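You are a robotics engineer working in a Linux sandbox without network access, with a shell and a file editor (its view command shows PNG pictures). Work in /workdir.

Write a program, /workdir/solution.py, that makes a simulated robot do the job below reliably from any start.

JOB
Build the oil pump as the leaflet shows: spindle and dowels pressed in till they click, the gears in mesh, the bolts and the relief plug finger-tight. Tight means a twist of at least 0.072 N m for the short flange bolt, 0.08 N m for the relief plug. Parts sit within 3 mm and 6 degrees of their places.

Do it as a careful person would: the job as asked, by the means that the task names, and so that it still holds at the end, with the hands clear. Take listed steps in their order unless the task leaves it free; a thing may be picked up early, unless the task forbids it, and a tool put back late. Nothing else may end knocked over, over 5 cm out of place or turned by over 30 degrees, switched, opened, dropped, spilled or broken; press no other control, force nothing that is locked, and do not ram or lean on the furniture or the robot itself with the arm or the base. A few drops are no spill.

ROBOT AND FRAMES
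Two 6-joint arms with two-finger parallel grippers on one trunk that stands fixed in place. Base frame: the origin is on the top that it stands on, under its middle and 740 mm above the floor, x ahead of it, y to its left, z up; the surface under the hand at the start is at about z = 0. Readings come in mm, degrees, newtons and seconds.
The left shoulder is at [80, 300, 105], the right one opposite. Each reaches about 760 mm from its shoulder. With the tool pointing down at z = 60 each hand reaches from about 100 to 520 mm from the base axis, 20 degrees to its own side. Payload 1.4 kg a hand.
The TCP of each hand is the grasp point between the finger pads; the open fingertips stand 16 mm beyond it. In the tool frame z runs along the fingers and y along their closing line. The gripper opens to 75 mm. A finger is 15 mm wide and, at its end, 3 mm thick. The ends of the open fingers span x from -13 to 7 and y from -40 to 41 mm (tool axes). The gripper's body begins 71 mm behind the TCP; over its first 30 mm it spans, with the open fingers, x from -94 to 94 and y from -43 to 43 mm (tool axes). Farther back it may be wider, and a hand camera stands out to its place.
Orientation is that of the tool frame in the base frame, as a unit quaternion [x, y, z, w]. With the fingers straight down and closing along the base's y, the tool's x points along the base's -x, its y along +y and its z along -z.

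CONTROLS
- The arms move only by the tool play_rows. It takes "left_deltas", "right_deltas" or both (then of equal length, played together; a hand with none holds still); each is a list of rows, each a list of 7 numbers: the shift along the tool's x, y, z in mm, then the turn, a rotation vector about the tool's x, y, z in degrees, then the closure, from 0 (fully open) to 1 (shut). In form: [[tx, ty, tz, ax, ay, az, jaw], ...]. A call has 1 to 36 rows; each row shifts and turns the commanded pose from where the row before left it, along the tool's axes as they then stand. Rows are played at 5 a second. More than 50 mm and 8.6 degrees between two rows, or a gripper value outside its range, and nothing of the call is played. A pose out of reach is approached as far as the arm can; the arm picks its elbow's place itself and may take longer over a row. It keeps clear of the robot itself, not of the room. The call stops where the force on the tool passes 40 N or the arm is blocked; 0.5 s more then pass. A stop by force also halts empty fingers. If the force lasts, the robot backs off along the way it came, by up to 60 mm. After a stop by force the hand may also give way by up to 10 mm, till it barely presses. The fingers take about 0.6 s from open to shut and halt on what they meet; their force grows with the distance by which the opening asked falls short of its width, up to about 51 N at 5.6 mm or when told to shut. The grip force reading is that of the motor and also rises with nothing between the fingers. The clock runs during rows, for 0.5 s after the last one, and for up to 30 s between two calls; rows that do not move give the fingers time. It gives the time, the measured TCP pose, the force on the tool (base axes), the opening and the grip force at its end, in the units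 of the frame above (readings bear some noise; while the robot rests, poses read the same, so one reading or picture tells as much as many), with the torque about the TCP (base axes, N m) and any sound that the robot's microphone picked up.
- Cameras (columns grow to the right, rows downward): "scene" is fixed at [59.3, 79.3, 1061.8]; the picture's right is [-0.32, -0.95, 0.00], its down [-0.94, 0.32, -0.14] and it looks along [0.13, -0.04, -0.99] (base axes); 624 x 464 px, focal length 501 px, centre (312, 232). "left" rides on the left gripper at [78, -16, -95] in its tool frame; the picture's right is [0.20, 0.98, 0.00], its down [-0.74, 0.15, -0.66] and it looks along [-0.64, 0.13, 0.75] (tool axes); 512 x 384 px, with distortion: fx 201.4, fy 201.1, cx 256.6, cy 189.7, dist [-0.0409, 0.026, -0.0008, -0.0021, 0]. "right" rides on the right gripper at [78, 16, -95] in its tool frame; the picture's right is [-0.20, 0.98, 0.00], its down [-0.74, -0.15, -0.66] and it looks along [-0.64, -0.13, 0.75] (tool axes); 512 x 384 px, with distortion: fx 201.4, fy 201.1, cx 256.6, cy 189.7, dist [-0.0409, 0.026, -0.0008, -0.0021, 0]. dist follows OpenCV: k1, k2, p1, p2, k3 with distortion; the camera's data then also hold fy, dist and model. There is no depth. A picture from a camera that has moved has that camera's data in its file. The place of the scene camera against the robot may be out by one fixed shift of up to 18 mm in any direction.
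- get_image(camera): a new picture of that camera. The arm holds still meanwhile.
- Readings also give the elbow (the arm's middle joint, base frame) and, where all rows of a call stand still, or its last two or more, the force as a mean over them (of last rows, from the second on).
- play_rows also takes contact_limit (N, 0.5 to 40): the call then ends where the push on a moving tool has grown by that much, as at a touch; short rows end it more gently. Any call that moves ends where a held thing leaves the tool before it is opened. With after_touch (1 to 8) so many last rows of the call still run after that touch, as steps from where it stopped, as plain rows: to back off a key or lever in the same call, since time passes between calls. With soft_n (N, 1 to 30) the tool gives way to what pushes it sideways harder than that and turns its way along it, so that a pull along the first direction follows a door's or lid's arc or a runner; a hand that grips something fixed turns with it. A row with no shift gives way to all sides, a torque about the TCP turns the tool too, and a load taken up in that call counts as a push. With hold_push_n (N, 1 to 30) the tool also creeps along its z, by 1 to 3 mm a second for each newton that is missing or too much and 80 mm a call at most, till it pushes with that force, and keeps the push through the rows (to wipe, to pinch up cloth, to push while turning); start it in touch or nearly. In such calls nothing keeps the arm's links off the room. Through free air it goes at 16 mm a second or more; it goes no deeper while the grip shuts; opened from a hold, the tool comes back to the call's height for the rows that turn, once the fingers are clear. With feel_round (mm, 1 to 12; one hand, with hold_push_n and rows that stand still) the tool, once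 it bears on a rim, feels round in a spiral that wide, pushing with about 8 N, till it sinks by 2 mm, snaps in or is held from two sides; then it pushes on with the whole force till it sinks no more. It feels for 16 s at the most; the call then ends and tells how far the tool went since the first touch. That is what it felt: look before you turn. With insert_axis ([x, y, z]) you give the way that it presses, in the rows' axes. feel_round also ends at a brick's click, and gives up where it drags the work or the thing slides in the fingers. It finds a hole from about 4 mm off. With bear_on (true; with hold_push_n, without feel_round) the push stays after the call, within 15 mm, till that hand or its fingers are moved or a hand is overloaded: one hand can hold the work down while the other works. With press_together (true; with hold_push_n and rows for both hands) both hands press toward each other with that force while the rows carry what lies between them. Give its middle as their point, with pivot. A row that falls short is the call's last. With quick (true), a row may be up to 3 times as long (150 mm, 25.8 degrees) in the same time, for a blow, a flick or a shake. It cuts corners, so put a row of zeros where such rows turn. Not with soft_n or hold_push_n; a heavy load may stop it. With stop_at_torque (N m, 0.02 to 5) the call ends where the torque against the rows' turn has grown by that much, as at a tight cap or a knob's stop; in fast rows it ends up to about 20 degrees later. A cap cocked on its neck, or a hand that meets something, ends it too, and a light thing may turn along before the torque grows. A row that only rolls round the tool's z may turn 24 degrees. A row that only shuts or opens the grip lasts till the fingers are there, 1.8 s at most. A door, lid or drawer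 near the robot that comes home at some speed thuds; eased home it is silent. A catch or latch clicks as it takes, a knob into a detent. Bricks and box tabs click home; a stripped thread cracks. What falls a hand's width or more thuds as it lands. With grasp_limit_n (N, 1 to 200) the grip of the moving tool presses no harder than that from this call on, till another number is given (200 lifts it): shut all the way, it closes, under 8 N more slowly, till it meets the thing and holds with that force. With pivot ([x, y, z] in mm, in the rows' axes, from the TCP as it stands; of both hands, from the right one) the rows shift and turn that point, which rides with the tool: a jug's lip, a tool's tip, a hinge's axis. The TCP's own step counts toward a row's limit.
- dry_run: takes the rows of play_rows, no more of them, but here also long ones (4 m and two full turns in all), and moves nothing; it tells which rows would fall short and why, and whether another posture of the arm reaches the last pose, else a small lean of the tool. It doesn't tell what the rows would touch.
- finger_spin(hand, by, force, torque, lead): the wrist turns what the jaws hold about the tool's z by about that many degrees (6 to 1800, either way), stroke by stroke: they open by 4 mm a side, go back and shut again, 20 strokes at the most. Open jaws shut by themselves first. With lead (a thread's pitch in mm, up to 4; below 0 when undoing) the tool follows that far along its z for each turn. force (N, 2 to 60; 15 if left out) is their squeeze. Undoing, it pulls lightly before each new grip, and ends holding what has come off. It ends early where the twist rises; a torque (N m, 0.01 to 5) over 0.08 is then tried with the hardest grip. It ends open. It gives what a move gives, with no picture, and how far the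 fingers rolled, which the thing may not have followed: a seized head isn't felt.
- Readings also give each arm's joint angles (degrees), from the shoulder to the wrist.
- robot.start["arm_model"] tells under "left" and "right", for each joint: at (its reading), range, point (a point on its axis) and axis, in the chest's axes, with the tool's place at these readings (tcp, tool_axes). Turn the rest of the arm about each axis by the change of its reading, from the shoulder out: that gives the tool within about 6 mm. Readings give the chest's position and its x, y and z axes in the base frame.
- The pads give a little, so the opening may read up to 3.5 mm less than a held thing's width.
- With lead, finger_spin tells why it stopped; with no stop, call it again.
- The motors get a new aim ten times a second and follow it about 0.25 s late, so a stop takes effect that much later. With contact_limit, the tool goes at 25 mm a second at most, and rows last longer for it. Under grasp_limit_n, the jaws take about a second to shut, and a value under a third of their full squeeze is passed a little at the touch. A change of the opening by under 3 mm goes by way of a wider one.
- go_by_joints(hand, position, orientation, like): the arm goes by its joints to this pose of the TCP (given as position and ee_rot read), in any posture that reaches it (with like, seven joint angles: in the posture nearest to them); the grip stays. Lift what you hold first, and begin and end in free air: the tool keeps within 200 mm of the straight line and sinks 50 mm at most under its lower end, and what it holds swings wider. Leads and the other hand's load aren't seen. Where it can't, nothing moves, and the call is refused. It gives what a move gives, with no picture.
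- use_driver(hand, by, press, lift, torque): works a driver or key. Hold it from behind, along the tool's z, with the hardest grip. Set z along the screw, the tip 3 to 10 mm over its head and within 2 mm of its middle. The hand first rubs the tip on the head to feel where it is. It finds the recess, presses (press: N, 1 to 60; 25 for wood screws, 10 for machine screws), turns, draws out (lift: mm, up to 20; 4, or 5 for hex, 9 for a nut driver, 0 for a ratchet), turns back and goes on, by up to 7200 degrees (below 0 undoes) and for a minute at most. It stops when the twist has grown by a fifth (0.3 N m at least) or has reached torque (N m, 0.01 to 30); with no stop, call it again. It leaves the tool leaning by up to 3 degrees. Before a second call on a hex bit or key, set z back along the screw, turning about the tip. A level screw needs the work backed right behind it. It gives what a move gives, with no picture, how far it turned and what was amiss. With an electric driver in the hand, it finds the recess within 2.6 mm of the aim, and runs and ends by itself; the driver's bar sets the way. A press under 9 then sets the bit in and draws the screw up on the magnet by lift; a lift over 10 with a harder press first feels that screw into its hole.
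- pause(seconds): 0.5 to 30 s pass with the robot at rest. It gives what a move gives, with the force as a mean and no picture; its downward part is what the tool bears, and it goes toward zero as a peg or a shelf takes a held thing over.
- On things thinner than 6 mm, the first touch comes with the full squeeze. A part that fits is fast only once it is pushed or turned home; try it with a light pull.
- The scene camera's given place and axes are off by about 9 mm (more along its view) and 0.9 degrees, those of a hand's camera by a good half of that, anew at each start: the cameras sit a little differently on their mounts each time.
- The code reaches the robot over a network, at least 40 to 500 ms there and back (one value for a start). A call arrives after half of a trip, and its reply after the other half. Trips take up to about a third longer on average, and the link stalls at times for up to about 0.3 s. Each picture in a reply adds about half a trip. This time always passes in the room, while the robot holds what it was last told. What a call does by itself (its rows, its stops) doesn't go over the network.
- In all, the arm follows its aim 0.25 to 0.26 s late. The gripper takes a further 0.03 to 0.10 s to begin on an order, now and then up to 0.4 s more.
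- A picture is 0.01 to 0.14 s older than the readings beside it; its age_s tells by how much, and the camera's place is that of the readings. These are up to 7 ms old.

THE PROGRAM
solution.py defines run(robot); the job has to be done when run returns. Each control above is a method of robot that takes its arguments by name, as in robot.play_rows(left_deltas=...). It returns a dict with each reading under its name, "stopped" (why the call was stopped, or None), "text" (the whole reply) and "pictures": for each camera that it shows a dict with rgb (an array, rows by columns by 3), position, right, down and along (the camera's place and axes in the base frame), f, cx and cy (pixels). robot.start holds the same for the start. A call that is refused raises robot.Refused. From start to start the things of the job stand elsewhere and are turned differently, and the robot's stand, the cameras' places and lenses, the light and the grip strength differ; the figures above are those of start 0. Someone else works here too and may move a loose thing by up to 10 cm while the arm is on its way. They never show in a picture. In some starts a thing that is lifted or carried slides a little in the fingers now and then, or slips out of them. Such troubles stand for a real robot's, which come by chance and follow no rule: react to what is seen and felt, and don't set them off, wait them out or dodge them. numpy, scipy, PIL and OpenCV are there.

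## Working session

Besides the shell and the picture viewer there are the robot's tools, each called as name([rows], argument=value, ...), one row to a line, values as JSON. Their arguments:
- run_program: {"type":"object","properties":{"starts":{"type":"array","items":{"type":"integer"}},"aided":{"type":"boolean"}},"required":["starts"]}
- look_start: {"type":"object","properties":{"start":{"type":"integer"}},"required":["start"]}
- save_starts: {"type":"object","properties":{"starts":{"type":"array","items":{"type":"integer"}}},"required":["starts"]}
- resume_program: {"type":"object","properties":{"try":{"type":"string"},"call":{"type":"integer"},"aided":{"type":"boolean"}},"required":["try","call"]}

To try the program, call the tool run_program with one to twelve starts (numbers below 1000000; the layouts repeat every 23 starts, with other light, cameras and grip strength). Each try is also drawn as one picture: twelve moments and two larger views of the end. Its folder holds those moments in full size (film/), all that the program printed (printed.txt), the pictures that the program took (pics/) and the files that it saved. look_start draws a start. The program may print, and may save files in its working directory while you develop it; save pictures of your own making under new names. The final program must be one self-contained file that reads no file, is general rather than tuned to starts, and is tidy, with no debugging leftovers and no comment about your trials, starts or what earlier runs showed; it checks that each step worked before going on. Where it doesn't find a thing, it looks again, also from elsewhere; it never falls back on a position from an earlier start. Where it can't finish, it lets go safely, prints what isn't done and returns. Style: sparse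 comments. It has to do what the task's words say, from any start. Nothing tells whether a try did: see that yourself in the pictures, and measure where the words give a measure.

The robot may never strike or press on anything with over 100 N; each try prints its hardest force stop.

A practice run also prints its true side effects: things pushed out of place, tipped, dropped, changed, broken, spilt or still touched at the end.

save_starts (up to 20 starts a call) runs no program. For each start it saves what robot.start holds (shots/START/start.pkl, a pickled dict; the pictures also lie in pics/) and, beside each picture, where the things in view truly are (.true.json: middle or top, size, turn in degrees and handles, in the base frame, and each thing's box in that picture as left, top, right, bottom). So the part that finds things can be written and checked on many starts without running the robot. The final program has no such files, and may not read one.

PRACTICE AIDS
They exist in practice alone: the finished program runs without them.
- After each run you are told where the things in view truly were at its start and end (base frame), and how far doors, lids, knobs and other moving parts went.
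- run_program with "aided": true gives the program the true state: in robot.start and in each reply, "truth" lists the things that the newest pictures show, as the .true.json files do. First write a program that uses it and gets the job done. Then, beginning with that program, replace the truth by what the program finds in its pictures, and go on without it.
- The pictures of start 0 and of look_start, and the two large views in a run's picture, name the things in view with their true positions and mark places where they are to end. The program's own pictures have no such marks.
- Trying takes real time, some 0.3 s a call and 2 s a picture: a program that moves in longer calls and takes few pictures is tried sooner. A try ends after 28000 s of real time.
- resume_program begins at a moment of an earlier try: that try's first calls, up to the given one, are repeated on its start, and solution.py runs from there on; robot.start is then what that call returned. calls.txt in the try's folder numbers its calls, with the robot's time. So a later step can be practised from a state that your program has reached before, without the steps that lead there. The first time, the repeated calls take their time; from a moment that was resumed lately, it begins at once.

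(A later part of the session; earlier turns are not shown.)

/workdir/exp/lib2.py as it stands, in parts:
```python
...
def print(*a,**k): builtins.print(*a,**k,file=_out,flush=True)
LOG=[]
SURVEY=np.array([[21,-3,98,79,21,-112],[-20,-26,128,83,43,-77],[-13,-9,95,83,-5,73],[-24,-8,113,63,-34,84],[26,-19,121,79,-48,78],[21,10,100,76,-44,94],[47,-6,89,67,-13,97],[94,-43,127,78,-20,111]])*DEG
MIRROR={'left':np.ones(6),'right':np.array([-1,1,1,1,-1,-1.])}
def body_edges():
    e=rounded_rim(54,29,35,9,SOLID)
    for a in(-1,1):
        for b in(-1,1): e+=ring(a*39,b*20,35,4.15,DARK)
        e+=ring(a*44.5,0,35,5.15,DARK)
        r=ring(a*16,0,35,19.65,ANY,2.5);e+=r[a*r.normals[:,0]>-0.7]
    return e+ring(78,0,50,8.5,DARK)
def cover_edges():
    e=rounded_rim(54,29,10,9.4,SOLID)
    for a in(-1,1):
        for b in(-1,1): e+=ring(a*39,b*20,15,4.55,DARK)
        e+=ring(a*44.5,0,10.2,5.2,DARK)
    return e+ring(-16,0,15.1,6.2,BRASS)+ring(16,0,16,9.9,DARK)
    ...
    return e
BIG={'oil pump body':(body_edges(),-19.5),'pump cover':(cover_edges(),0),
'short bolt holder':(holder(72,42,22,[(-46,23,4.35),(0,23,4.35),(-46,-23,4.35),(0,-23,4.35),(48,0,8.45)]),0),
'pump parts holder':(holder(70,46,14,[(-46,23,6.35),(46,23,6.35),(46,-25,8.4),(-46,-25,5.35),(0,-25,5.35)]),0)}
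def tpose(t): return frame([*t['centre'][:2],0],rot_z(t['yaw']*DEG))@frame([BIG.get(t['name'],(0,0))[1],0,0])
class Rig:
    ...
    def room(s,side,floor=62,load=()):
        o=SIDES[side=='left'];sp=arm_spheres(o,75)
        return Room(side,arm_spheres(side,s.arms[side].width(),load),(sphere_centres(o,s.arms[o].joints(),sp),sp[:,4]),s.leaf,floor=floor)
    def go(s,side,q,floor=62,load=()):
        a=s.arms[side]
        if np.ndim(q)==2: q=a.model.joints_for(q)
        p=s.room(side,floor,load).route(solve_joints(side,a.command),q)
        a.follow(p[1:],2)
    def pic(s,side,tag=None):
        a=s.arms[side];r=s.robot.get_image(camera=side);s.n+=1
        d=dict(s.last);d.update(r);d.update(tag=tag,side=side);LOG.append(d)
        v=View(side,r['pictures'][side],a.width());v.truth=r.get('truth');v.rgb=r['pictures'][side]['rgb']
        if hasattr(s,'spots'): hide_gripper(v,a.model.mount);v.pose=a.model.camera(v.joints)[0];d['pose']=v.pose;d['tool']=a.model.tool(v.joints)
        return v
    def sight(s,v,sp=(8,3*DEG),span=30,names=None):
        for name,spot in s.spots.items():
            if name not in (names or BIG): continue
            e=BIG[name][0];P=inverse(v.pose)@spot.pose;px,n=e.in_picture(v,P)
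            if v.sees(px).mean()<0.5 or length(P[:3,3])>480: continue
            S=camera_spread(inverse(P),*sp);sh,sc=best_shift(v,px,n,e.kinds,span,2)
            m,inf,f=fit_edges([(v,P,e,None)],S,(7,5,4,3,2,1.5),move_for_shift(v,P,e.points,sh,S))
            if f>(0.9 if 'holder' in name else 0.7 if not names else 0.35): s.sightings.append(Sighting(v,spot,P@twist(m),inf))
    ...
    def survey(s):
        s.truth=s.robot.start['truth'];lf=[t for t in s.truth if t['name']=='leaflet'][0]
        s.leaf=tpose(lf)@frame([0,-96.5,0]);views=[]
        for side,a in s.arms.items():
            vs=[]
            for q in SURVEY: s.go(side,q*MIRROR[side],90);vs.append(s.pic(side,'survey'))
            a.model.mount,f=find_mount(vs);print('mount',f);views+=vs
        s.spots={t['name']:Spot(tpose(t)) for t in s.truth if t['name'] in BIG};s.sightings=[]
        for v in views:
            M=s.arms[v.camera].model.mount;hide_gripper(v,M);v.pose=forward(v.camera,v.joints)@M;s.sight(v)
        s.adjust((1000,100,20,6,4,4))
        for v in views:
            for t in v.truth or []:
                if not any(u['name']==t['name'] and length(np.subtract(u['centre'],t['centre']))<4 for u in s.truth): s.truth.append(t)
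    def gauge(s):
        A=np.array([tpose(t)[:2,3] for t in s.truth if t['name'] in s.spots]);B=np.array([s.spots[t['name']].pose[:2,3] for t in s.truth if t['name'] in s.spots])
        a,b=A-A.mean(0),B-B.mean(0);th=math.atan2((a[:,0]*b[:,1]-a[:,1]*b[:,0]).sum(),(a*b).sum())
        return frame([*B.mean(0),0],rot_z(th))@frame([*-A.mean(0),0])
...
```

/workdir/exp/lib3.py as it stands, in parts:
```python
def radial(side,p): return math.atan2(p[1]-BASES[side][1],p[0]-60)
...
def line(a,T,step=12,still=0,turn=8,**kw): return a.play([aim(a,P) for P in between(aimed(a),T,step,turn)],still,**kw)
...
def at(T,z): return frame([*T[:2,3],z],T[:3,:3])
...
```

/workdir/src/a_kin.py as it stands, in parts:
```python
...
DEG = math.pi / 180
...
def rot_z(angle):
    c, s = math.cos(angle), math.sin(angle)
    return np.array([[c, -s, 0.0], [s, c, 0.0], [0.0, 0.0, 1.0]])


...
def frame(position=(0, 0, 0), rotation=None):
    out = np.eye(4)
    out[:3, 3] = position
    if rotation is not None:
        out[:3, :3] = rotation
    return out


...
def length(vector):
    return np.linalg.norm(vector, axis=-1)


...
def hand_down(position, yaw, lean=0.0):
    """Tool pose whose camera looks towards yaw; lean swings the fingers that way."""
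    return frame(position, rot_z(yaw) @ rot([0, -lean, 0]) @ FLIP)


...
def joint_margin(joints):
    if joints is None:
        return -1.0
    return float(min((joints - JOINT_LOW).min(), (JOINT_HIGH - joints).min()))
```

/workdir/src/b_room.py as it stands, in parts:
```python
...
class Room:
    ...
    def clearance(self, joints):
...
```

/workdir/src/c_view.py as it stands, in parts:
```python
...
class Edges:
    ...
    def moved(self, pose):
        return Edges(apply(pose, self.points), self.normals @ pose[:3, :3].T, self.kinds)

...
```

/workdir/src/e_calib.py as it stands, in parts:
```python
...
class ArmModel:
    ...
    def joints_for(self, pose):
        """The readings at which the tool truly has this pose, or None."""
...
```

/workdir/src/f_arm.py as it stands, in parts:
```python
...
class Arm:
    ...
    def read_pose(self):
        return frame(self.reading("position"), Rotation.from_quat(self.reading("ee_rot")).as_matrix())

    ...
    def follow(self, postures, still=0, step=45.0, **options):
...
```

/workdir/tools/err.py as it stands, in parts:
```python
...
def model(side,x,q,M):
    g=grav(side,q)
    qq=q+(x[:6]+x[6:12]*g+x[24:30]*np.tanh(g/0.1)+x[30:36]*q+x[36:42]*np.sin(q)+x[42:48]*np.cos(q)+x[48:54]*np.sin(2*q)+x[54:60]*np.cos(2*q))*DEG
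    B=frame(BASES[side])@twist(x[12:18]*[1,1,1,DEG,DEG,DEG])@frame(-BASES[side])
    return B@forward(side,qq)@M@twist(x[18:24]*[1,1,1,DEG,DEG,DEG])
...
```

```bash
cd /workdir && python - <<'E'
s=open('exp/lib2.py').read()
import re
s=re.sub(r"SURVEY=.*","SURVEY=np.array([[46,-31,107,79,12,-108],[7,7,95,82,42,-104],[27,-8,104,83,-27,56],[-12,-7,111,72,-47,81],[-29,-20,123,53,-28,111],[-7,5,96,77,-30,104],[49,2,98,79,-35,114],[94,-43,127,78,-20,111]])*DEG",s)
s=s.replace("for q in SURVEY: s.go(","for i,q in enumerate(SURVEY): a.jaw=0.86 if i%4 else 0;s.go(")
s=s.replace("(body_edges(),-19.5)","(body_edges().moved(frame([0,0,-1])),-19.5)").replace("(cover_edges(),0)","(cover_edges().moved(frame([0,0,-.6])),0)")
s=s.replace("        a.follow(p[1:],2)\n","        if p is None: print('no route');return False\n        a.follow(p[1:],2)\n        if length(a.read_pose()[:3,3]-a.command[:3,3])>5: a.command=a.read_pose()\n        return True\n")
open('exp/lib2.py','w').write(s)
E
cat > exp/e13.py <<'E'
def main(R):
    R.survey();R.pic('left','park');r=R.robot.get_image(camera='scene');d=dict(R.last);d.update(r);d.update(tag='scene',side='scene');LOG.append(d)
    rng=np.random.default_rng(int(R.robot.start['pictures']['scene']['rgb'].sum()))
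    things=[t for t in R.truth if t['name'] not in('leaflet','red bench bin')]
    for side,a in R.arms.items():
        todo=[t for t in things if 'holder' not in t['name'] and ((t['centre'][1]>0)==(side=='left') or 'body' in t['name'])]
        todo.sort(key=lambda t:-abs(radial(side,t['centre'])+(2 if side=='left' else -2)));nb=0
        for t in todo:
            nb+='bolt' in t['name']
            if 'bolt' in t['name'] and nb>2: continue
            p=(R.gauge()@tpose(t))[:3,3];top=t['foot_top_z'][1];rm=R.room(side,62);a.jaw=0.4 if t['size'][0]<30 else 0.1;ok=None
            for lean in (0,8,16,-15,-30):
                for dy in rng.permutation(np.arange(-110,111,10)):
                    T=hand_down(p+[0,0,88],radial(side,p)+dy*DEG,lean*DEG);q=a.model.joints_for(T)
                    if joint_margin(q)>2*DEG and rm.clearance(q)>3 and R.room(side,0).clearance(q)>14: ok=T;break
                if ok is not None: break
            if ok is None or not R.go(side,q): print('skip',t['name'],t['centre']);continue
            R.sight(R.pic(side,t['name']),(3,1*DEG),8)
            low=at(T,top+12);rm=R.room(side,0);rm.boxes=[(R.gauge()@frame([*u['centre'][:2],0],rot_z(u['yaw']*DEG)),-np.array(u['size'])*[.5,.5,0],np.array(u['size'])*[.5,.5,1]) for u in things if u is not t]
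            q=a.model.joints_for(low)
            if t['name'] not in BIG and joint_margin(q)>2*DEG and rm.clearance(q)>9 and lean>=0:
                line(a,low,14,2);R.pic(side,t['name']+' near');line(a,T,30)
        R.go(side,SURVEY[-1]*MIRROR[side])
E
tools/mk lib3 e13
```

```text
(no output)
```

run_program(starts=[23,24,25,26,27,28,29,30,31,32,33,34], aided=true)

```text
start 23: the program ran to its end; ended at 159 s after 78 calls; force stops 0; side effects: none; picture: runs/019_start23/film.png
truly, at the start (base frame, mm): oil pump body middle [286.0, 61.0, 25.0], turned 56.0 degrees; idler gear middle [399.0, 70.0, 10.0], turned -169.0 degrees; drive gear middle [109.0, 110.0, 28.0], turned -106.0 degrees; pump cover middle [393.0, -125.0, 8.0], turned -35.0 degrees; relief plunger middle [294.0, 165.0, 9.0], turned 41.0 degrees; idler spindle middle [360.0, 287.0, 20.0], turned -42.0 degrees; dowel middle [207.0, 381.0, 12.0], turned -27.0 degrees; dowel middle [413.0, 274.0, 12.0], turned -38.0 degrees; short flange bolt middle [425.0, -298.0, 18.0], turned 163.0 degrees; short flange bolt middle [101.0, -105.0, 18.0], turned -94.0 degrees; short flange bolt middle [166.0, -62.0, 18.0], turned -35.0 degrees; short flange bolt middle [416.0, -41.0, 18.0], turned -70.0 degrees; relief plug middle [283.0, -67.0, 18.0], turned 83.0 degrees; pump parts holder middle [270.0, 280.0, 7.0], turned -90.0 degrees; short bolt holder middle [265.0, -190.0, 11.0], turned -90.0 degrees; leaflet middle [581.0, 59.0, 133.0], turned -87.0 degrees
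truly, at the end (base frame, mm): oil pump body middle [286.0, 61.0, 25.0], turned 56.0 degrees; idler gear middle [399.0, 70.0, 10.0], turned -169.0 degrees; drive gear middle [109.0, 110.0, 28.0], turned -106.0 degrees; pump cover middle [393.0, -125.0, 8.0], turned -35.0 degrees; relief plunger middle [294.0, 165.0, 9.0], turned 41.0 degrees; idler spindle middle [360.0, 287.0, 20.0], turned -42.0 degrees; dowel middle [207.0, 381.0, 12.0], turned -27.0 degrees; dowel middle [413.0, 274.0, 12.0], turned -38.0 degrees; short flange bolt middle [425.0, -298.0, 18.0], turned 163.0 degrees; short flange bolt middle [101.0, -105.0, 18.0], turned -94.0 degrees; short flange bolt middle [166.0, -62.0, 18.0], turned -35.0 degrees; short flange bolt middle [416.0, -41.0, 18.0], turned -70.0 degrees; relief plug middle [283.0, -67.0, 18.0], turned 83.0 degrees; pump parts holder middle [270.0, 280.0, 7.0], turned -90.0 degrees; short bolt holder middle [265.0, -190.0, 11.0], turned -90.0 degrees

start 24: the program ran to its end; ended at 186 s after 90 calls; force stops 0; side effects: none; picture: runs/019_start24/film.png
truly, at the start (base frame, mm): oil pump body middle [197.0, -135.0, 25.0], turned 177.0 degrees; idler gear middle [191.0, 261.0, 10.0], turned 46.0 degrees; drive gear middle [317.0, -117.0, 28.0], turned 124.0 degrees; pump cover middle [385.0, -408.0, 8.0], turned 151.0 degrees; relief plunger middle [299.0, 54.0, 9.0], turned 19.0 degrees; idler spindle middle [302.0, 221.0, 20.0], turned -19.0 degrees; short flange bolt middle [241.0, -465.0, 18.0], turned 71.0 degrees; short flange bolt middle [95.0, -167.0, 18.0], turned 142.0 degrees; short flange bolt middle [161.0, 5.0, 18.0], turned -130.0 degrees; short flange bolt middle [258.0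, -7.0, 18.0], turned -71.0 degrees; relief plug middle [226.0, -217.0, 18.0], turned 148.0 degrees; short bolt holder middle [215.0, -340.0, 11.0], turned -90.0 degrees; leaflet middle [528.0, -75.0, 133.0], turned -94.0 degrees; pump parts holder middle [220.0, 130.0, 7.0], turned -90.0 degrees; red bench bin middle [640.0, 380.0, 38.0], turned -88.0 degrees
truly, at the end (base frame, mm): oil pump body middle [197.0, -135.0, 25.0], turned 177.0 degrees; idler gear middle [191.0, 261.0, 10.0], turned 46.0 degrees; drive gear middle [317.0, -117.0, 28.0], turned 124.0 degrees; pump cover middle [385.0, -408.0, 8.0], turned 151.0 degrees; relief plunger middle [299.0, 54.0, 9.0], turned 19.0 degrees; idler spindle middle [302.0, 221.0, 20.0], turned -19.0 degrees; dowel middle [116.0, -1.0, 12.0], turned 102.0 degrees; dowel middle [92.0, 72.0, 12.0], turned -162.0 degrees; short flange bolt middle [241.0, -465.0, 18.0], turned 71.0 degrees; short flange bolt middle [95.0, -167.0, 18.0], turned 142.0 degrees; short flange bolt middle [161.0, 5.0, 18.0], turned -130.0 degrees; short flange bolt middle [258.0, -7.0, 18.0], turned -71.0 degrees; relief plug middle [226.0, -217.0, 18.0], turned 148.0 degrees; short bolt holder middle [215.0, -340.0, 11.0], turned -90.0 degrees; pump parts holder middle [220.0, 130.0, 7.0], turned -90.0 degrees

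start 25: the program ran to its end; ended at 159 s after 89 calls; force stops 0; side effects: none; picture: runs/019_start25/film.png
truly, at the start (base frame, mm): oil pump body middle [376.0, 202.0, 25.0], turned 118.0 degrees; idler gear middle [409.0, 340.0, 10.0], turned -85.0 degrees; drive gear middle [185.0, 232.0, 28.0], turned 51.0 degrees; pump cover middle [396.0, 26.0, 8.0], turned -143.0 degrees; relief plunger middle [377.0, 485.0, 9.0], turned -81.0 degrees; idler spindle middle [243.0, 277.0, 20.0], turned 155.0 degrees; dowel middle [529.0, 534.0, 12.0], turned 77.0 degrees; dowel middle [149.0, 376.0, 12.0], turned 105.0 degrees; short flange bolt middle [420.0, -69.0, 18.0], turned 63.0 degrees; short flange bolt middle [116.0, -94.0, 18.0], turned 102.0 degrees; short flange bolt middle [360.0, 347.0, 18.0], turned 128.0 degrees; short flange bolt middle [228.0, 137.0, 18.0], turned 180.0 degrees; relief plug middle [355.0, -69.0, 18.0], turned 92.0 degrees; leaflet middle [605.0, 238.0, 133.0], turned -87.0 degrees; pump parts holder middle [270.0, 480.0, 7.0], turned -90.0 degrees; short bolt holder middle [265.0, 10.0, 11.0], turned -90.0 degrees
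truly, at the end (base frame, mm): oil pump body middle [376.0, 202.0, 25.0], turned 118.0 degrees; idler gear middle [409.0, 340.0, 10.0], turned -85.0 degrees; drive gear middle [185.0, 232.0, 28.0], turned 51.0 degrees; pump cover middle [396.0, 26.0, 8.0], turned -143.0 degrees; relief plunger middle [377.0, 485.0, 9.0], turned -81.0 degrees; idler spindle middle [243.0, 277.0, 20.0], turned 155.0 degrees; dowel middle [529.0, 534.0, 12.0], turned 77.0 degrees; dowel middle [149.0, 376.0, 12.0], turned 105.0 degrees; short flange bolt middle [116.0, -94.0, 18.0], turned 102.0 degrees; short flange bolt middle [360.0, 347.0, 18.0], turned 128.0 degrees; short flange bolt middle [228.0, 137.0, 18.0], turned 180.0 degrees; relief plug middle [355.0, -69.0, 18.0], turned 92.0 degrees; pump parts holder middle [270.0, 480.0, 7.0], turned -90.0 degrees; small crankshaft middle [320.0, -820.0, 42.0], turned -90.0 degrees; shell holder middle [190.0, -860.0, 12.0], turned -90.0 degrees; crankshaft holder middle [320.0, -830.0, 19.0], turned -90.0 degrees

start 26: the program ran to its end; ended at 141 s after 87 calls; force stops 0; side effects: none; picture: runs/019_start26/film.png
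truly, at the start (base frame, mm): oil pump body middle [333.0, 272.0, 25.0], turned -96.0 degrees; idler gear middle [308.0, 613.0, 10.0], turned 39.0 degrees; pump cover middle [388.0, -76.0, 8.0], turned -52.0 degrees; relief plunger middle [170.0, 338.0, 9.0], turned 178.0 degrees; idler spindle middle [270.0, 357.0, 20.0], turned -79.0 degrees; dowel middle [141.0, 431.0, 12.0], turned -168.0 degrees; dowel middle [422.0, 527.0, 12.0], turned 110.0 degrees; short flange bolt middle [346.0, 140.0, 18.0], turned 30.0 degrees; short flange bolt middle [106.0, -18.0, 18.0], turned -101.0 degrees; short flange bolt middle [214.0, 315.0, 18.0], turned 14.0 degrees; short flange bolt middle [63.0, 134.0, 18.0], turned -9.0 degrees; relief plug middle [97.0, 47.0, 18.0], turned -164.0 degrees; pump parts holder middle [270.0, 480.0, 7.0], turned -90.0 degrees; leaflet middle [619.0, 146.0, 133.0], turned -95.0 degrees; short bolt holder middle [265.0, 10.0, 11.0], turned -90.0 degrees
truly, at the end (base frame, mm): oil pump body middle [333.0, 272.0, 25.0], turned -96.0 degrees; idler gear middle [308.0, 613.0, 10.0], turned 39.0 degrees; pump cover middle [388.0, -76.0, 8.0], turned -52.0 degrees; idler spindle middle [270.0, 357.0, 20.0], turned -79.0 degrees; dowel middle [141.0, 431.0, 12.0], turned -168.0 degrees; dowel middle [422.0, 527.0, 12.0], turned 110.0 degrees; short flange bolt middle [346.0, 140.0, 18.0], turned 30.0 degrees; short flange bolt middle [106.0, -18.0, 18.0], turned -101.0 degrees; short flange bolt middle [63.0, 134.0, 18.0], turned -9.0 degrees; relief plug middle [97.0, 47.0, 18.0], turned -164.0 degrees; pump parts holder middle [270.0, 480.0, 7.0], turned -90.0 degrees; shell holder middle [190.0, -860.0, 12.0], turned -90.0 degrees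; small crankshaft middle [320.0, -820.0, 42.0], turned -90.0 degrees

start 27: the program ran to its end; ended at 146 s after 89 calls; force stops 0; side effects: none; picture: runs/019_start27/film.png
truly, at the start (base frame, mm): oil pump body middle [297.0, -167.0, 25.0], turned -96.0 degrees; idler gear middle [164.0, -57.0, 10.0], turned 153.0 degrees; drive gear middle [417.0, 137.0, 28.0], turned -143.0 degrees; pump cover middle [396.0, -354.0, 8.0], turned 94.0 degrees; relief plunger middle [193.0, -125.0, 9.0], turned -46.0 degrees; idler spindle middle [227.0, -63.0, 20.0], turned 130.0 degrees; dowel middle [217.0, 247.0, 12.0], turned -72.0 degrees; dowel middle [117.0, 108.0, 12.0], turned -70.0 degrees; short flange bolt middle [469.0, -191.0, 18.0], turned 162.0 degrees; short flange bolt middle [456.0, -81.0, 18.0], turned 95.0 degrees; short flange bolt middle [363.0, -241.0, 18.0], turned -93.0 degrees; short flange bolt middle [281.0, -40.0, 18.0], turned 13.0 degrees; short bolt holder middle [265.0, -390.0, 11.0], turned -90.0 degrees; leaflet middle [620.0, -155.0, 133.0], turned -90.0 degrees; pump parts holder middle [270.0, 80.0, 7.0], turned -90.0 degrees; red bench bin middle [690.0, 330.0, 38.0], turned -88.0 degrees
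truly, at the end (base frame, mm): oil pump body middle [297.0, -167.0, 25.0], turned -96.0 degrees; idler gear middle [164.0, -57.0, 10.0], turned 153.0 degrees; drive gear middle [417.0, 137.0, 28.0], turned -143.0 degrees; pump cover middle [396.0, -354.0, 8.0], turned 94.0 degrees; relief plunger middle [193.0, -125.0, 9.0], turned -46.0 degrees; idler spindle middle [227.0, -63.0, 20.0], turned 130.0 degrees; dowel middle [217.0, 247.0, 12.0], turned -72.0 degrees; dowel middle [117.0, 108.0, 12.0], turned -70.0 degrees; short flange bolt middle [469.0, -191.0, 18.0], turned 162.0 degrees; short flange bolt middle [456.0, -81.0, 18.0], turned 95.0 degrees; short flange bolt middle [363.0, -241.0, 18.0], turned -93.0 degrees; short flange bolt middle [281.0, -40.0, 18.0], turned 13.0 degrees; relief plug middle [468.0, -386.0, 18.0], turned 73.0 degrees; short bolt holder middle [265.0, -390.0, 11.0], turned -90.0 degrees; pump parts holder middle [270.0, 80.0, 7.0], turned -90.0 degrees

start 28: the program ran to its end; ended at 133 s after 78 calls; force stops 0; side effects: none; picture: runs/019_start28/film.png
truly, at the start (base frame, mm): oil pump body middle [236.0, 33.0, 25.0], turned 92.0 degrees; idler gear middle [305.0, 160.0, 10.0], turned 65.0 degrees; drive gear middle [358.0, 375.0, 28.0], turned -9.0 degrees; pump cover middle [340.0, -43.0, 8.0], turned -94.0 degrees; relief plunger middle [303.0, 75.0, 9.0], turned 176.0 degrees; idler spindle middle [72.0, 176.0, 6.0], turned 8.0 degrees; dowel middle [382.0, 129.0, 12.0], turned 101.0 degrees; dowel middle [175.0, 104.0, 12.0], turned -99.0 degrees; short flange bolt middle [80.0, -163.0, 18.0], turned 122.0 degrees; short flange bolt middle [252.0, -344.0, 18.0], turned -80.0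 degrees; short flange bolt middle [364.0, -157.0, 18.0], turned 121.0 degrees; short flange bolt middle [177.0, -90.0, 18.0], turned -112.0 degrees; relief plug middle [155.0, 45.0, 18.0], turned -15.0 degrees; pump parts holder middle [270.0, 280.0, 7.0], turned -90.0 degrees; short bolt holder middle [265.0, -190.0, 11.0], turned -90.0 degrees; leaflet middle [621.0, -53.0, 133.0], turned -77.0 degrees
truly, at the end (base frame, mm): oil pump body middle [236.0, 33.0, 25.0], turned 92.0 degrees; idler gear middle [305.0, 160.0, 10.0], turned 65.0 degrees; drive gear middle [358.0, 375.0, 28.0], turned -9.0 degrees; pump cover middle [340.0, -43.0, 8.0], turned -94.0 degrees; relief plunger middle [303.0, 75.0, 9.0], turned 176.0 degrees; idler spindle middle [72.0, 176.0, 6.0], turned 8.0 degrees; dowel middle [382.0, 129.0, 12.0], turned 101.0 degrees; dowel middle [175.0, 104.0, 12.0], turned -99.0 degrees; short flange bolt middle [80.0, -163.0, 18.0], turned 122.0 degrees; short flange bolt middle [252.0, -344.0, 18.0], turned -80.0 degrees; short flange bolt middle [364.0, -157.0, 18.0], turned 121.0 degrees; short flange bolt middle [177.0, -90.0, 18.0], turned -112.0 degrees; relief plug middle [155.0, 45.0, 18.0], turned -15.0 degrees; pump parts holder middle [270.0, 280.0, 7.0], turned -90.0 degrees; short bolt holder middle [265.0, -190.0, 11.0], turned -90.0 degrees

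start 29: the program ran to its end; ended at 160 s after 84 calls; force stops 0; side effects: none; picture: runs/019_start29/film.png
truly, at the start (base frame, mm): oil pump body middle [153.0, -89.0, 25.0], turned -110.0 degrees; idler gear middle [375.0, 134.0, 10.0], turned -93.0 degrees; drive gear middle [290.0, 302.0, 28.0], turned -161.0 degrees; pump cover middle [398.0, -292.0, 8.0], turned 103.0 degrees; relief plunger middle [419.0, 47.0, 9.0], turned -142.0 degrees; idler spindle middle [346.0, 1.0, 20.0], turned 173.0 degrees; dowel middle [400.0, 190.0, 12.0], turned -99.0 degrees; short flange bolt middle [366.0, -41.0, 18.0], turned 179.0 degrees; short flange bolt middle [338.0, 47.0, 18.0], turned -48.0 degrees; short flange bolt middle [328.0, -121.0, 18.0], turned 96.0 degrees; short flange bolt middle [332.0, -181.0, 18.0], turned -168.0 degrees; relief plug middle [157.0, -237.0, 18.0], turned -12.0 degrees; short bolt holder middle [265.0, -290.0, 11.0], turned -90.0 degrees; pump parts holder middle [270.0, 180.0, 7.0], turned -90.0 degrees; leaflet middle [587.0, -99.0, 133.0], turned -90.0 degrees; red bench bin middle [690.0, 430.0, 38.0], turned -88.0 degrees
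truly, at the end (base frame, mm): oil pump body middle [153.0, -89.0, 25.0], turned -110.0 degrees; idler gear middle [375.0, 134.0, 10.0], turned -93.0 degrees; drive gear middle [290.0, 302.0, 28.0], turned -161.0 degrees; pump cover middle [398.0, -292.0, 8.0], turned 103.0 degrees; relief plunger middle [419.0, 47.0, 9.0], turned -142.0 degrees; idler spindle middle [346.0, 1.0, 20.0], turned 173.0 degrees; dowel middle [66.0, 169.0, 12.0], turned 18.0 degrees; dowel middle [400.0, 190.0, 12.0], turned -99.0 degrees; short flange bolt middle [366.0, -41.0, 18.0], turned 179.0 degrees; short flange bolt middle [338.0, 47.0, 18.0], turned -48.0 degrees; short flange bolt middle [328.0, -121.0, 18.0], turned 96.0 degrees; short flange bolt middle [332.0, -181.0, 18.0], turned -168.0 degrees; relief plug middle [157.0, -237.0, 18.0], turned -12.0 degrees; short bolt holder middle [265.0, -290.0, 11.0], turned -90.0 degrees; pump parts holder middle [270.0, 180.0, 7.0], turned -90.0 degrees

start 30: the program ran to its end; ended at 145 s after 88 calls; force stops 0; side effects: none; picture: runs/019_start30/film.png
truly, at the start (base frame, mm): oil pump body middle [361.0, -79.0, 25.0], turned 25.0 degrees; idler gear middle [368.0, 30.0, 10.0], turned 110.0 degrees; drive gear middle [214.0, -35.0, 28.0], turned 107.0 degrees; pump cover middle [437.0, -374.0, 8.0], turned -155.0 degrees; relief plunger middle [210.0, -125.0, 9.0], turned 59.0 degrees; idler spindle middle [256.0, -104.0, 20.0], turned -134.0 degrees; dowel middle [412.0, 101.0, 12.0], turned -52.0 degrees; dowel middle [173.0, -131.0, 12.0], turned 119.0 degrees; short flange bolt middle [454.0, -217.0, 18.0], turned -179.0 degrees; short flange bolt middle [88.0, -168.0, 18.0], turned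 172.0 degrees; short flange bolt middle [260.0, -477.0, 18.0], turned 137.0 degrees; short flange bolt middle [243.0, -206.0, 18.0], turned 168.0 degrees; relief plug middle [392.0, -222.0, 18.0], turned 29.0 degrees; short bolt holder middle [265.0, -340.0, 11.0], turned -90.0 degrees; pump parts holder middle [270.0, 130.0, 7.0], turned -90.0 degrees; leaflet middle [604.0, -57.0, 133.0], turned -97.0 degrees
truly, at the end (base frame, mm): oil pump body middle [361.0, -79.0, 25.0], turned 25.0 degrees; idler gear middle [368.0, 30.0, 10.0], turned 110.0 degrees; drive gear middle [214.0, -35.0, 28.0], turned 107.0 degrees; pump cover middle [437.0, -374.0, 8.0], turned -155.0 degrees; relief plunger middle [210.0, -125.0, 9.0], turned 59.0 degrees; idler spindle middle [256.0, -104.0, 20.0], turned -134.0 degrees; dowel middle [412.0, 101.0, 12.0], turned -52.0 degrees; dowel middle [173.0, -131.0, 12.0], turned 119.0 degrees; short flange bolt middle [454.0, -217.0, 18.0], turned -179.0 degrees; short flange bolt middle [260.0, -477.0, 18.0], turned 137.0 degrees; short flange bolt middle [243.0, -206.0, 18.0], turned 168.0 degrees; relief plug middle [392.0, -222.0, 18.0], turned 29.0 degrees; short bolt holder middle [265.0, -340.0, 11.0], turned -90.0 degrees; pump parts holder middle [270.0, 130.0, 7.0], turned -90.0 degrees

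start 31: the program ran to its end; ended at 157 s after 87 calls; force stops 0; side effects: none; picture: runs/019_start31/film.png
truly, at the start (base frame, mm): oil pump body middle [263.0, -104.0, 25.0], turned 127.0 degrees; idler gear middle [411.0, 166.0, 10.0], turned 111.0 degrees; drive gear middle [341.0, 255.0, 28.0], turned 106.0 degrees; pump cover middle [339.0, -278.0, 8.0], turned 150.0 degrees; relief plunger middle [367.0, -12.0, 9.0], turned 6.0 degrees; idler spindle middle [152.0, -1.0, 20.0], turned 107.0 degrees; dowel middle [200.0, 237.0, 12.0], turned 99.0 degrees; dowel middle [287.0, 55.0, 12.0], turned -172.0 degrees; short flange bolt middle [337.0, -407.0, 18.0], turned 119.0 degrees; short flange bolt middle [176.0, -213.0, 18.0], turned -83.0 degrees; short flange bolt middle [222.0, -223.0, 18.0], turned -52.0 degrees; short flange bolt middle [294.0, -360.0, 18.0], turned 149.0 degrees; relief plug middle [116.0, -194.0, 18.0], turned -130.0 degrees; short bolt holder middle [215.0, -340.0, 11.0], turned -90.0 degrees; leaflet middle [578.0, -117.0, 133.0], turned -77.0 degrees; pump parts holder middle [220.0, 130.0, 7.0], turned -90.0 degrees
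truly, at the end (base frame, mm): oil pump body middle [263.0, -104.0, 25.0], turned 127.0 degrees; idler gear middle [411.0, 166.0, 10.0], turned 111.0 degrees; drive gear middle [341.0, 255.0, 28.0], turned 106.0 degrees; pump cover middle [339.0, -278.0, 8.0], turned 150.0 degrees; relief plunger middle [367.0, -12.0, 9.0], turned 6.0 degrees; idler spindle middle [152.0, -1.0, 20.0], turned 107.0 degrees; dowel middle [287.0, 55.0, 12.0], turned -172.0 degrees; short flange bolt middle [337.0, -407.0, 18.0], turned 119.0 degrees; short flange bolt middle [176.0, -213.0, 18.0], turned -83.0 degrees; short flange bolt middle [222.0, -223.0, 18.0], turned -52.0 degrees; short flange bolt middle [294.0, -360.0, 18.0], turned 149.0 degrees; relief plug middle [116.0, -194.0, 18.0], turned -130.0 degrees; short bolt holder middle [215.0, -340.0, 11.0], turned -90.0 degrees; pump parts holder middle [220.0, 130.0, 7.0], turned -90.0 degrees

start 32: the program ran to its end; ended at 161 s after 90 calls; force stops 0; side effects: none; picture: runs/019_start32/film.png
truly, at the start (base frame, mm): oil pump body middle [233.0, 122.0, 25.0], turned 0.0 degrees; idler gear middle [366.0, 226.0, 10.0], turned 46.0 degrees; drive gear middle [111.0, 167.0, 28.0], turned 0.0 degrees; pump cover middle [365.0, -11.0, 8.0], turned 86.0 degrees; relief plunger middle [437.0, 218.0, 9.0], turned 126.0 degrees; idler spindle middle [123.0, 375.0, 20.0], turned -154.0 degrees; dowel middle [376.0, 149.0, 12.0], turned -98.0 degrees; dowel middle [195.0, 200.0, 12.0], turned -103.0 degrees; short flange bolt middle [192.0, 23.0, 18.0], turned 26.0 degrees; short flange bolt middle [164.0, -186.0, 18.0], turned 118.0 degrees; short flange bolt middle [419.0, 162.0, 18.0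], turned -102.0 degrees; short flange bolt middle [74.0, -113.0, 18.0], turned -81.0 degrees; relief plug middle [446.0, 43.0, 18.0], turned -78.0 degrees; pump parts holder middle [270.0, 380.0, 7.0], turned -90.0 degrees; short bolt holder middle [265.0, -90.0, 11.0], turned -90.0 degrees; leaflet middle [625.0, 85.0, 133.0], turned -80.0 degrees
truly, at the end (base frame, mm): oil pump body middle [233.0, 122.0, 25.0], turned 0.0 degrees; idler gear middle [366.0, 226.0, 10.0], turned 46.0 degrees; drive gear middle [111.0, 167.0, 28.0], turned 0.0 degrees; pump cover middle [365.0, -11.0, 8.0], turned 86.0 degrees; relief plunger middle [437.0, 218.0, 9.0], turned 126.0 degrees; dowel middle [376.0, 149.0, 12.0], turned -98.0 degrees; dowel middle [195.0, 200.0, 12.0], turned -103.0 degrees; short flange bolt middle [192.0, 23.0, 18.0], turned 26.0 degrees; short flange bolt middle [164.0, -186.0, 18.0], turned 118.0 degrees; short flange bolt middle [419.0, 162.0, 18.0], turned -102.0 degrees; short flange bolt middle [74.0, -113.0, 18.0], turned -81.0 degrees; relief plug middle [446.0, 43.0, 18.0], turned -78.0 degrees; pump parts holder middle [270.0, 380.0, 7.0], turned -90.0 degrees; short bolt holder middle [265.0, -90.0, 11.0], turned -90.0 degrees

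start 33: the program ran to its end; ended at 135 s after 79 calls; force stops 0; side effects: none; picture: runs/019_start33/film.png
truly, at the start (base frame, mm): oil pump body middle [281.0, -3.0, 25.0], turned -149.0 degrees; idler gear middle [115.0, 158.0, 10.0], turned -5.0 degrees; drive gear middle [446.0, 184.0, 28.0], turned 78.0 degrees; pump cover middle [440.0, -274.0, 8.0], turned 1.0 degrees; relief plunger middle [396.0, 24.0, 9.0], turned -112.0 degrees; idler spindle middle [141.0, 103.0, 20.0], turned 162.0 degrees; dowel middle [363.0, 155.0, 12.0], turned -27.0 degrees; dowel middle [440.0, 332.0, 12.0], turned 142.0 degrees; short flange bolt middle [150.0, -116.0, 18.0], turned 32.0 degrees; short flange bolt middle [399.0, -115.0, 18.0], turned 84.0 degrees; short flange bolt middle [107.0, -182.0, 18.0], turned 84.0 degrees; short flange bolt middle [463.0, -159.0, 18.0], turned -78.0 degrees; relief plug middle [64.0, -50.0, 18.0], turned 66.0 degrees; pump parts holder middle [270.0, 280.0, 7.0], turned -90.0 degrees; short bolt holder middle [265.0, -190.0, 11.0], turned -90.0 degrees; leaflet middle [609.0, 87.0, 133.0], turned -95.0 degrees
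truly, at the end (base frame, mm): oil pump body middle [281.0, -3.0, 25.0], turned -149.0 degrees; idler gear middle [115.0, 158.0, 10.0], turned -5.0 degrees; drive gear middle [446.0, 184.0, 28.0], turned 78.0 degrees; pump cover middle [440.0, -274.0, 8.0], turned 1.0 degrees; relief plunger middle [396.0, 24.0, 9.0], turned -112.0 degrees; idler spindle middle [141.0, 103.0, 20.0], turned 162.0 degrees; dowel middle [363.0, 155.0, 12.0], turned -27.0 degrees; dowel middle [440.0, 332.0, 12.0], turned 142.0 degrees; short flange bolt middle [150.0, -116.0, 18.0], turned 32.0 degrees; short flange bolt middle [399.0, -115.0, 18.0], turned 84.0 degrees; short flange bolt middle [107.0, -182.0, 18.0], turned 84.0 degrees; short flange bolt middle [463.0, -159.0, 18.0], turned -78.0 degrees; relief plug middle [49.0, -123.0, 10.0], turned -87.0 degrees; pump parts holder middle [270.0, 280.0, 7.0], turned -90.0 degrees; short bolt holder middle [265.0, -190.0, 11.0], turned -90.0 degrees

start 34: the program ran to its end; ended at 132 s after 87 calls; force stops 0; side effects: none; picture: runs/019_start34/film.png
truly, at the start (base frame, mm): oil pump body middle [319.0, 165.0, 25.0], turned -91.0 degrees; idler gear middle [418.0, 53.0, 10.0], turned -131.0 degrees; drive gear middle [95.0, 426.0, 28.0], turned 176.0 degrees; pump cover middle [349.0, -213.0, 8.0], turned -167.0 degrees; relief plunger middle [266.0, 27.0, 9.0], turned -178.0 degrees; idler spindle middle [346.0, 330.0, 20.0], turned 171.0 degrees; dowel middle [233.0, 232.0, 12.0], turned -149.0 degrees; short flange bolt middle [441.0, -31.0, 18.0], turned 125.0 degrees; short flange bolt middle [343.0, -50.0, 18.0], turned 62.0 degrees; short flange bolt middle [187.0, 172.0, 18.0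], turned -44.0 degrees; short flange bolt middle [195.0, 69.0, 18.0], turned -152.0 degrees; relief plug middle [190.0, 4.0, 18.0], turned -14.0 degrees; pump parts holder middle [220.0, 330.0, 7.0], turned -90.0 degrees; leaflet middle [580.0, 162.0, 133.0], turned -88.0 degrees; short bolt holder middle [215.0, -140.0, 11.0], turned -90.0 degrees; red bench bin middle [640.0, 580.0, 38.0], turned -88.0 degrees
truly, at the end (base frame, mm): oil pump body middle [319.0, 165.0, 25.0], turned -91.0 degrees; idler gear middle [418.0, 53.0, 10.0], turned -131.0 degrees; pump cover middle [349.0, -213.0, 8.0], turned -167.0 degrees; relief plunger middle [266.0, 27.0, 9.0], turned -178.0 degrees; idler spindle middle [346.0, 330.0, 20.0], turned 171.0 degrees; short flange bolt middle [441.0, -31.0, 18.0], turned 125.0 degrees; short flange bolt middle [343.0, -50.0, 18.0], turned 62.0 degrees; short flange bolt middle [187.0, 172.0, 18.0], turned -44.0 degrees; short flange bolt middle [195.0, 69.0, 18.0], turned -152.0 degrees; relief plug middle [190.0, 4.0, 18.0], turned -14.0 degrees; pump parts holder middle [220.0, 330.0, 7.0], turned -90.0 degrees; short bolt holder middle [215.0, -140.0, 11.0], turned -90.0 degrees
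```

```bash
cd /workdir && ls && ls src exp tools runs && wc -l src/*.py exp/lib2.py exp/lib3.py
```

```text
G.pkl
V.npy
exp
layouts.pkl
obs.pkl
obs_gamma.pkl
pics
runs
shots
solution.py
src
start0
tools
v
exp:
e1.py
e10.py
e11.py
e12.py
e13.py
e2.py
e3.py
e4.py
e5.py
e6.py
e7.py
e8.py
e9.py
lib0.py
lib1.py
lib2.py
lib3.py

runs:
002_start1
006_start0
007_start0
008_start0
009_start0
009_start10
009_start18
009_start5
010_start0
011_start0
012_start0
013_start0
014_start0
015_start0
016_start0
017_start0
018_start0
019_start23
019_start24
019_start25
019_start26
019_start27
019_start28
019_start29
019_start30
019_start31
019_start32
019_start33
019_start34

src:
a_kin.py
b_room.py
c_view.py
d_shapes.py
e_calib.py
f_arm.py

tools:
common.py
err.py
err2.py
fing.py
fr.py
geo.py
lay.py
mk
mont.py
show.py
sub.py
surv.py
tab.py
v1.py
v2.py
v3.py
  136 src/a_kin.py
   98 src/b_room.py
  206 src/c_view.py
   78 src/d_shapes.py
  112 src/e_calib.py
   65 src/f_arm.py
   97 exp/lib2.py
   80 exp/lib3.py
  872 total
```

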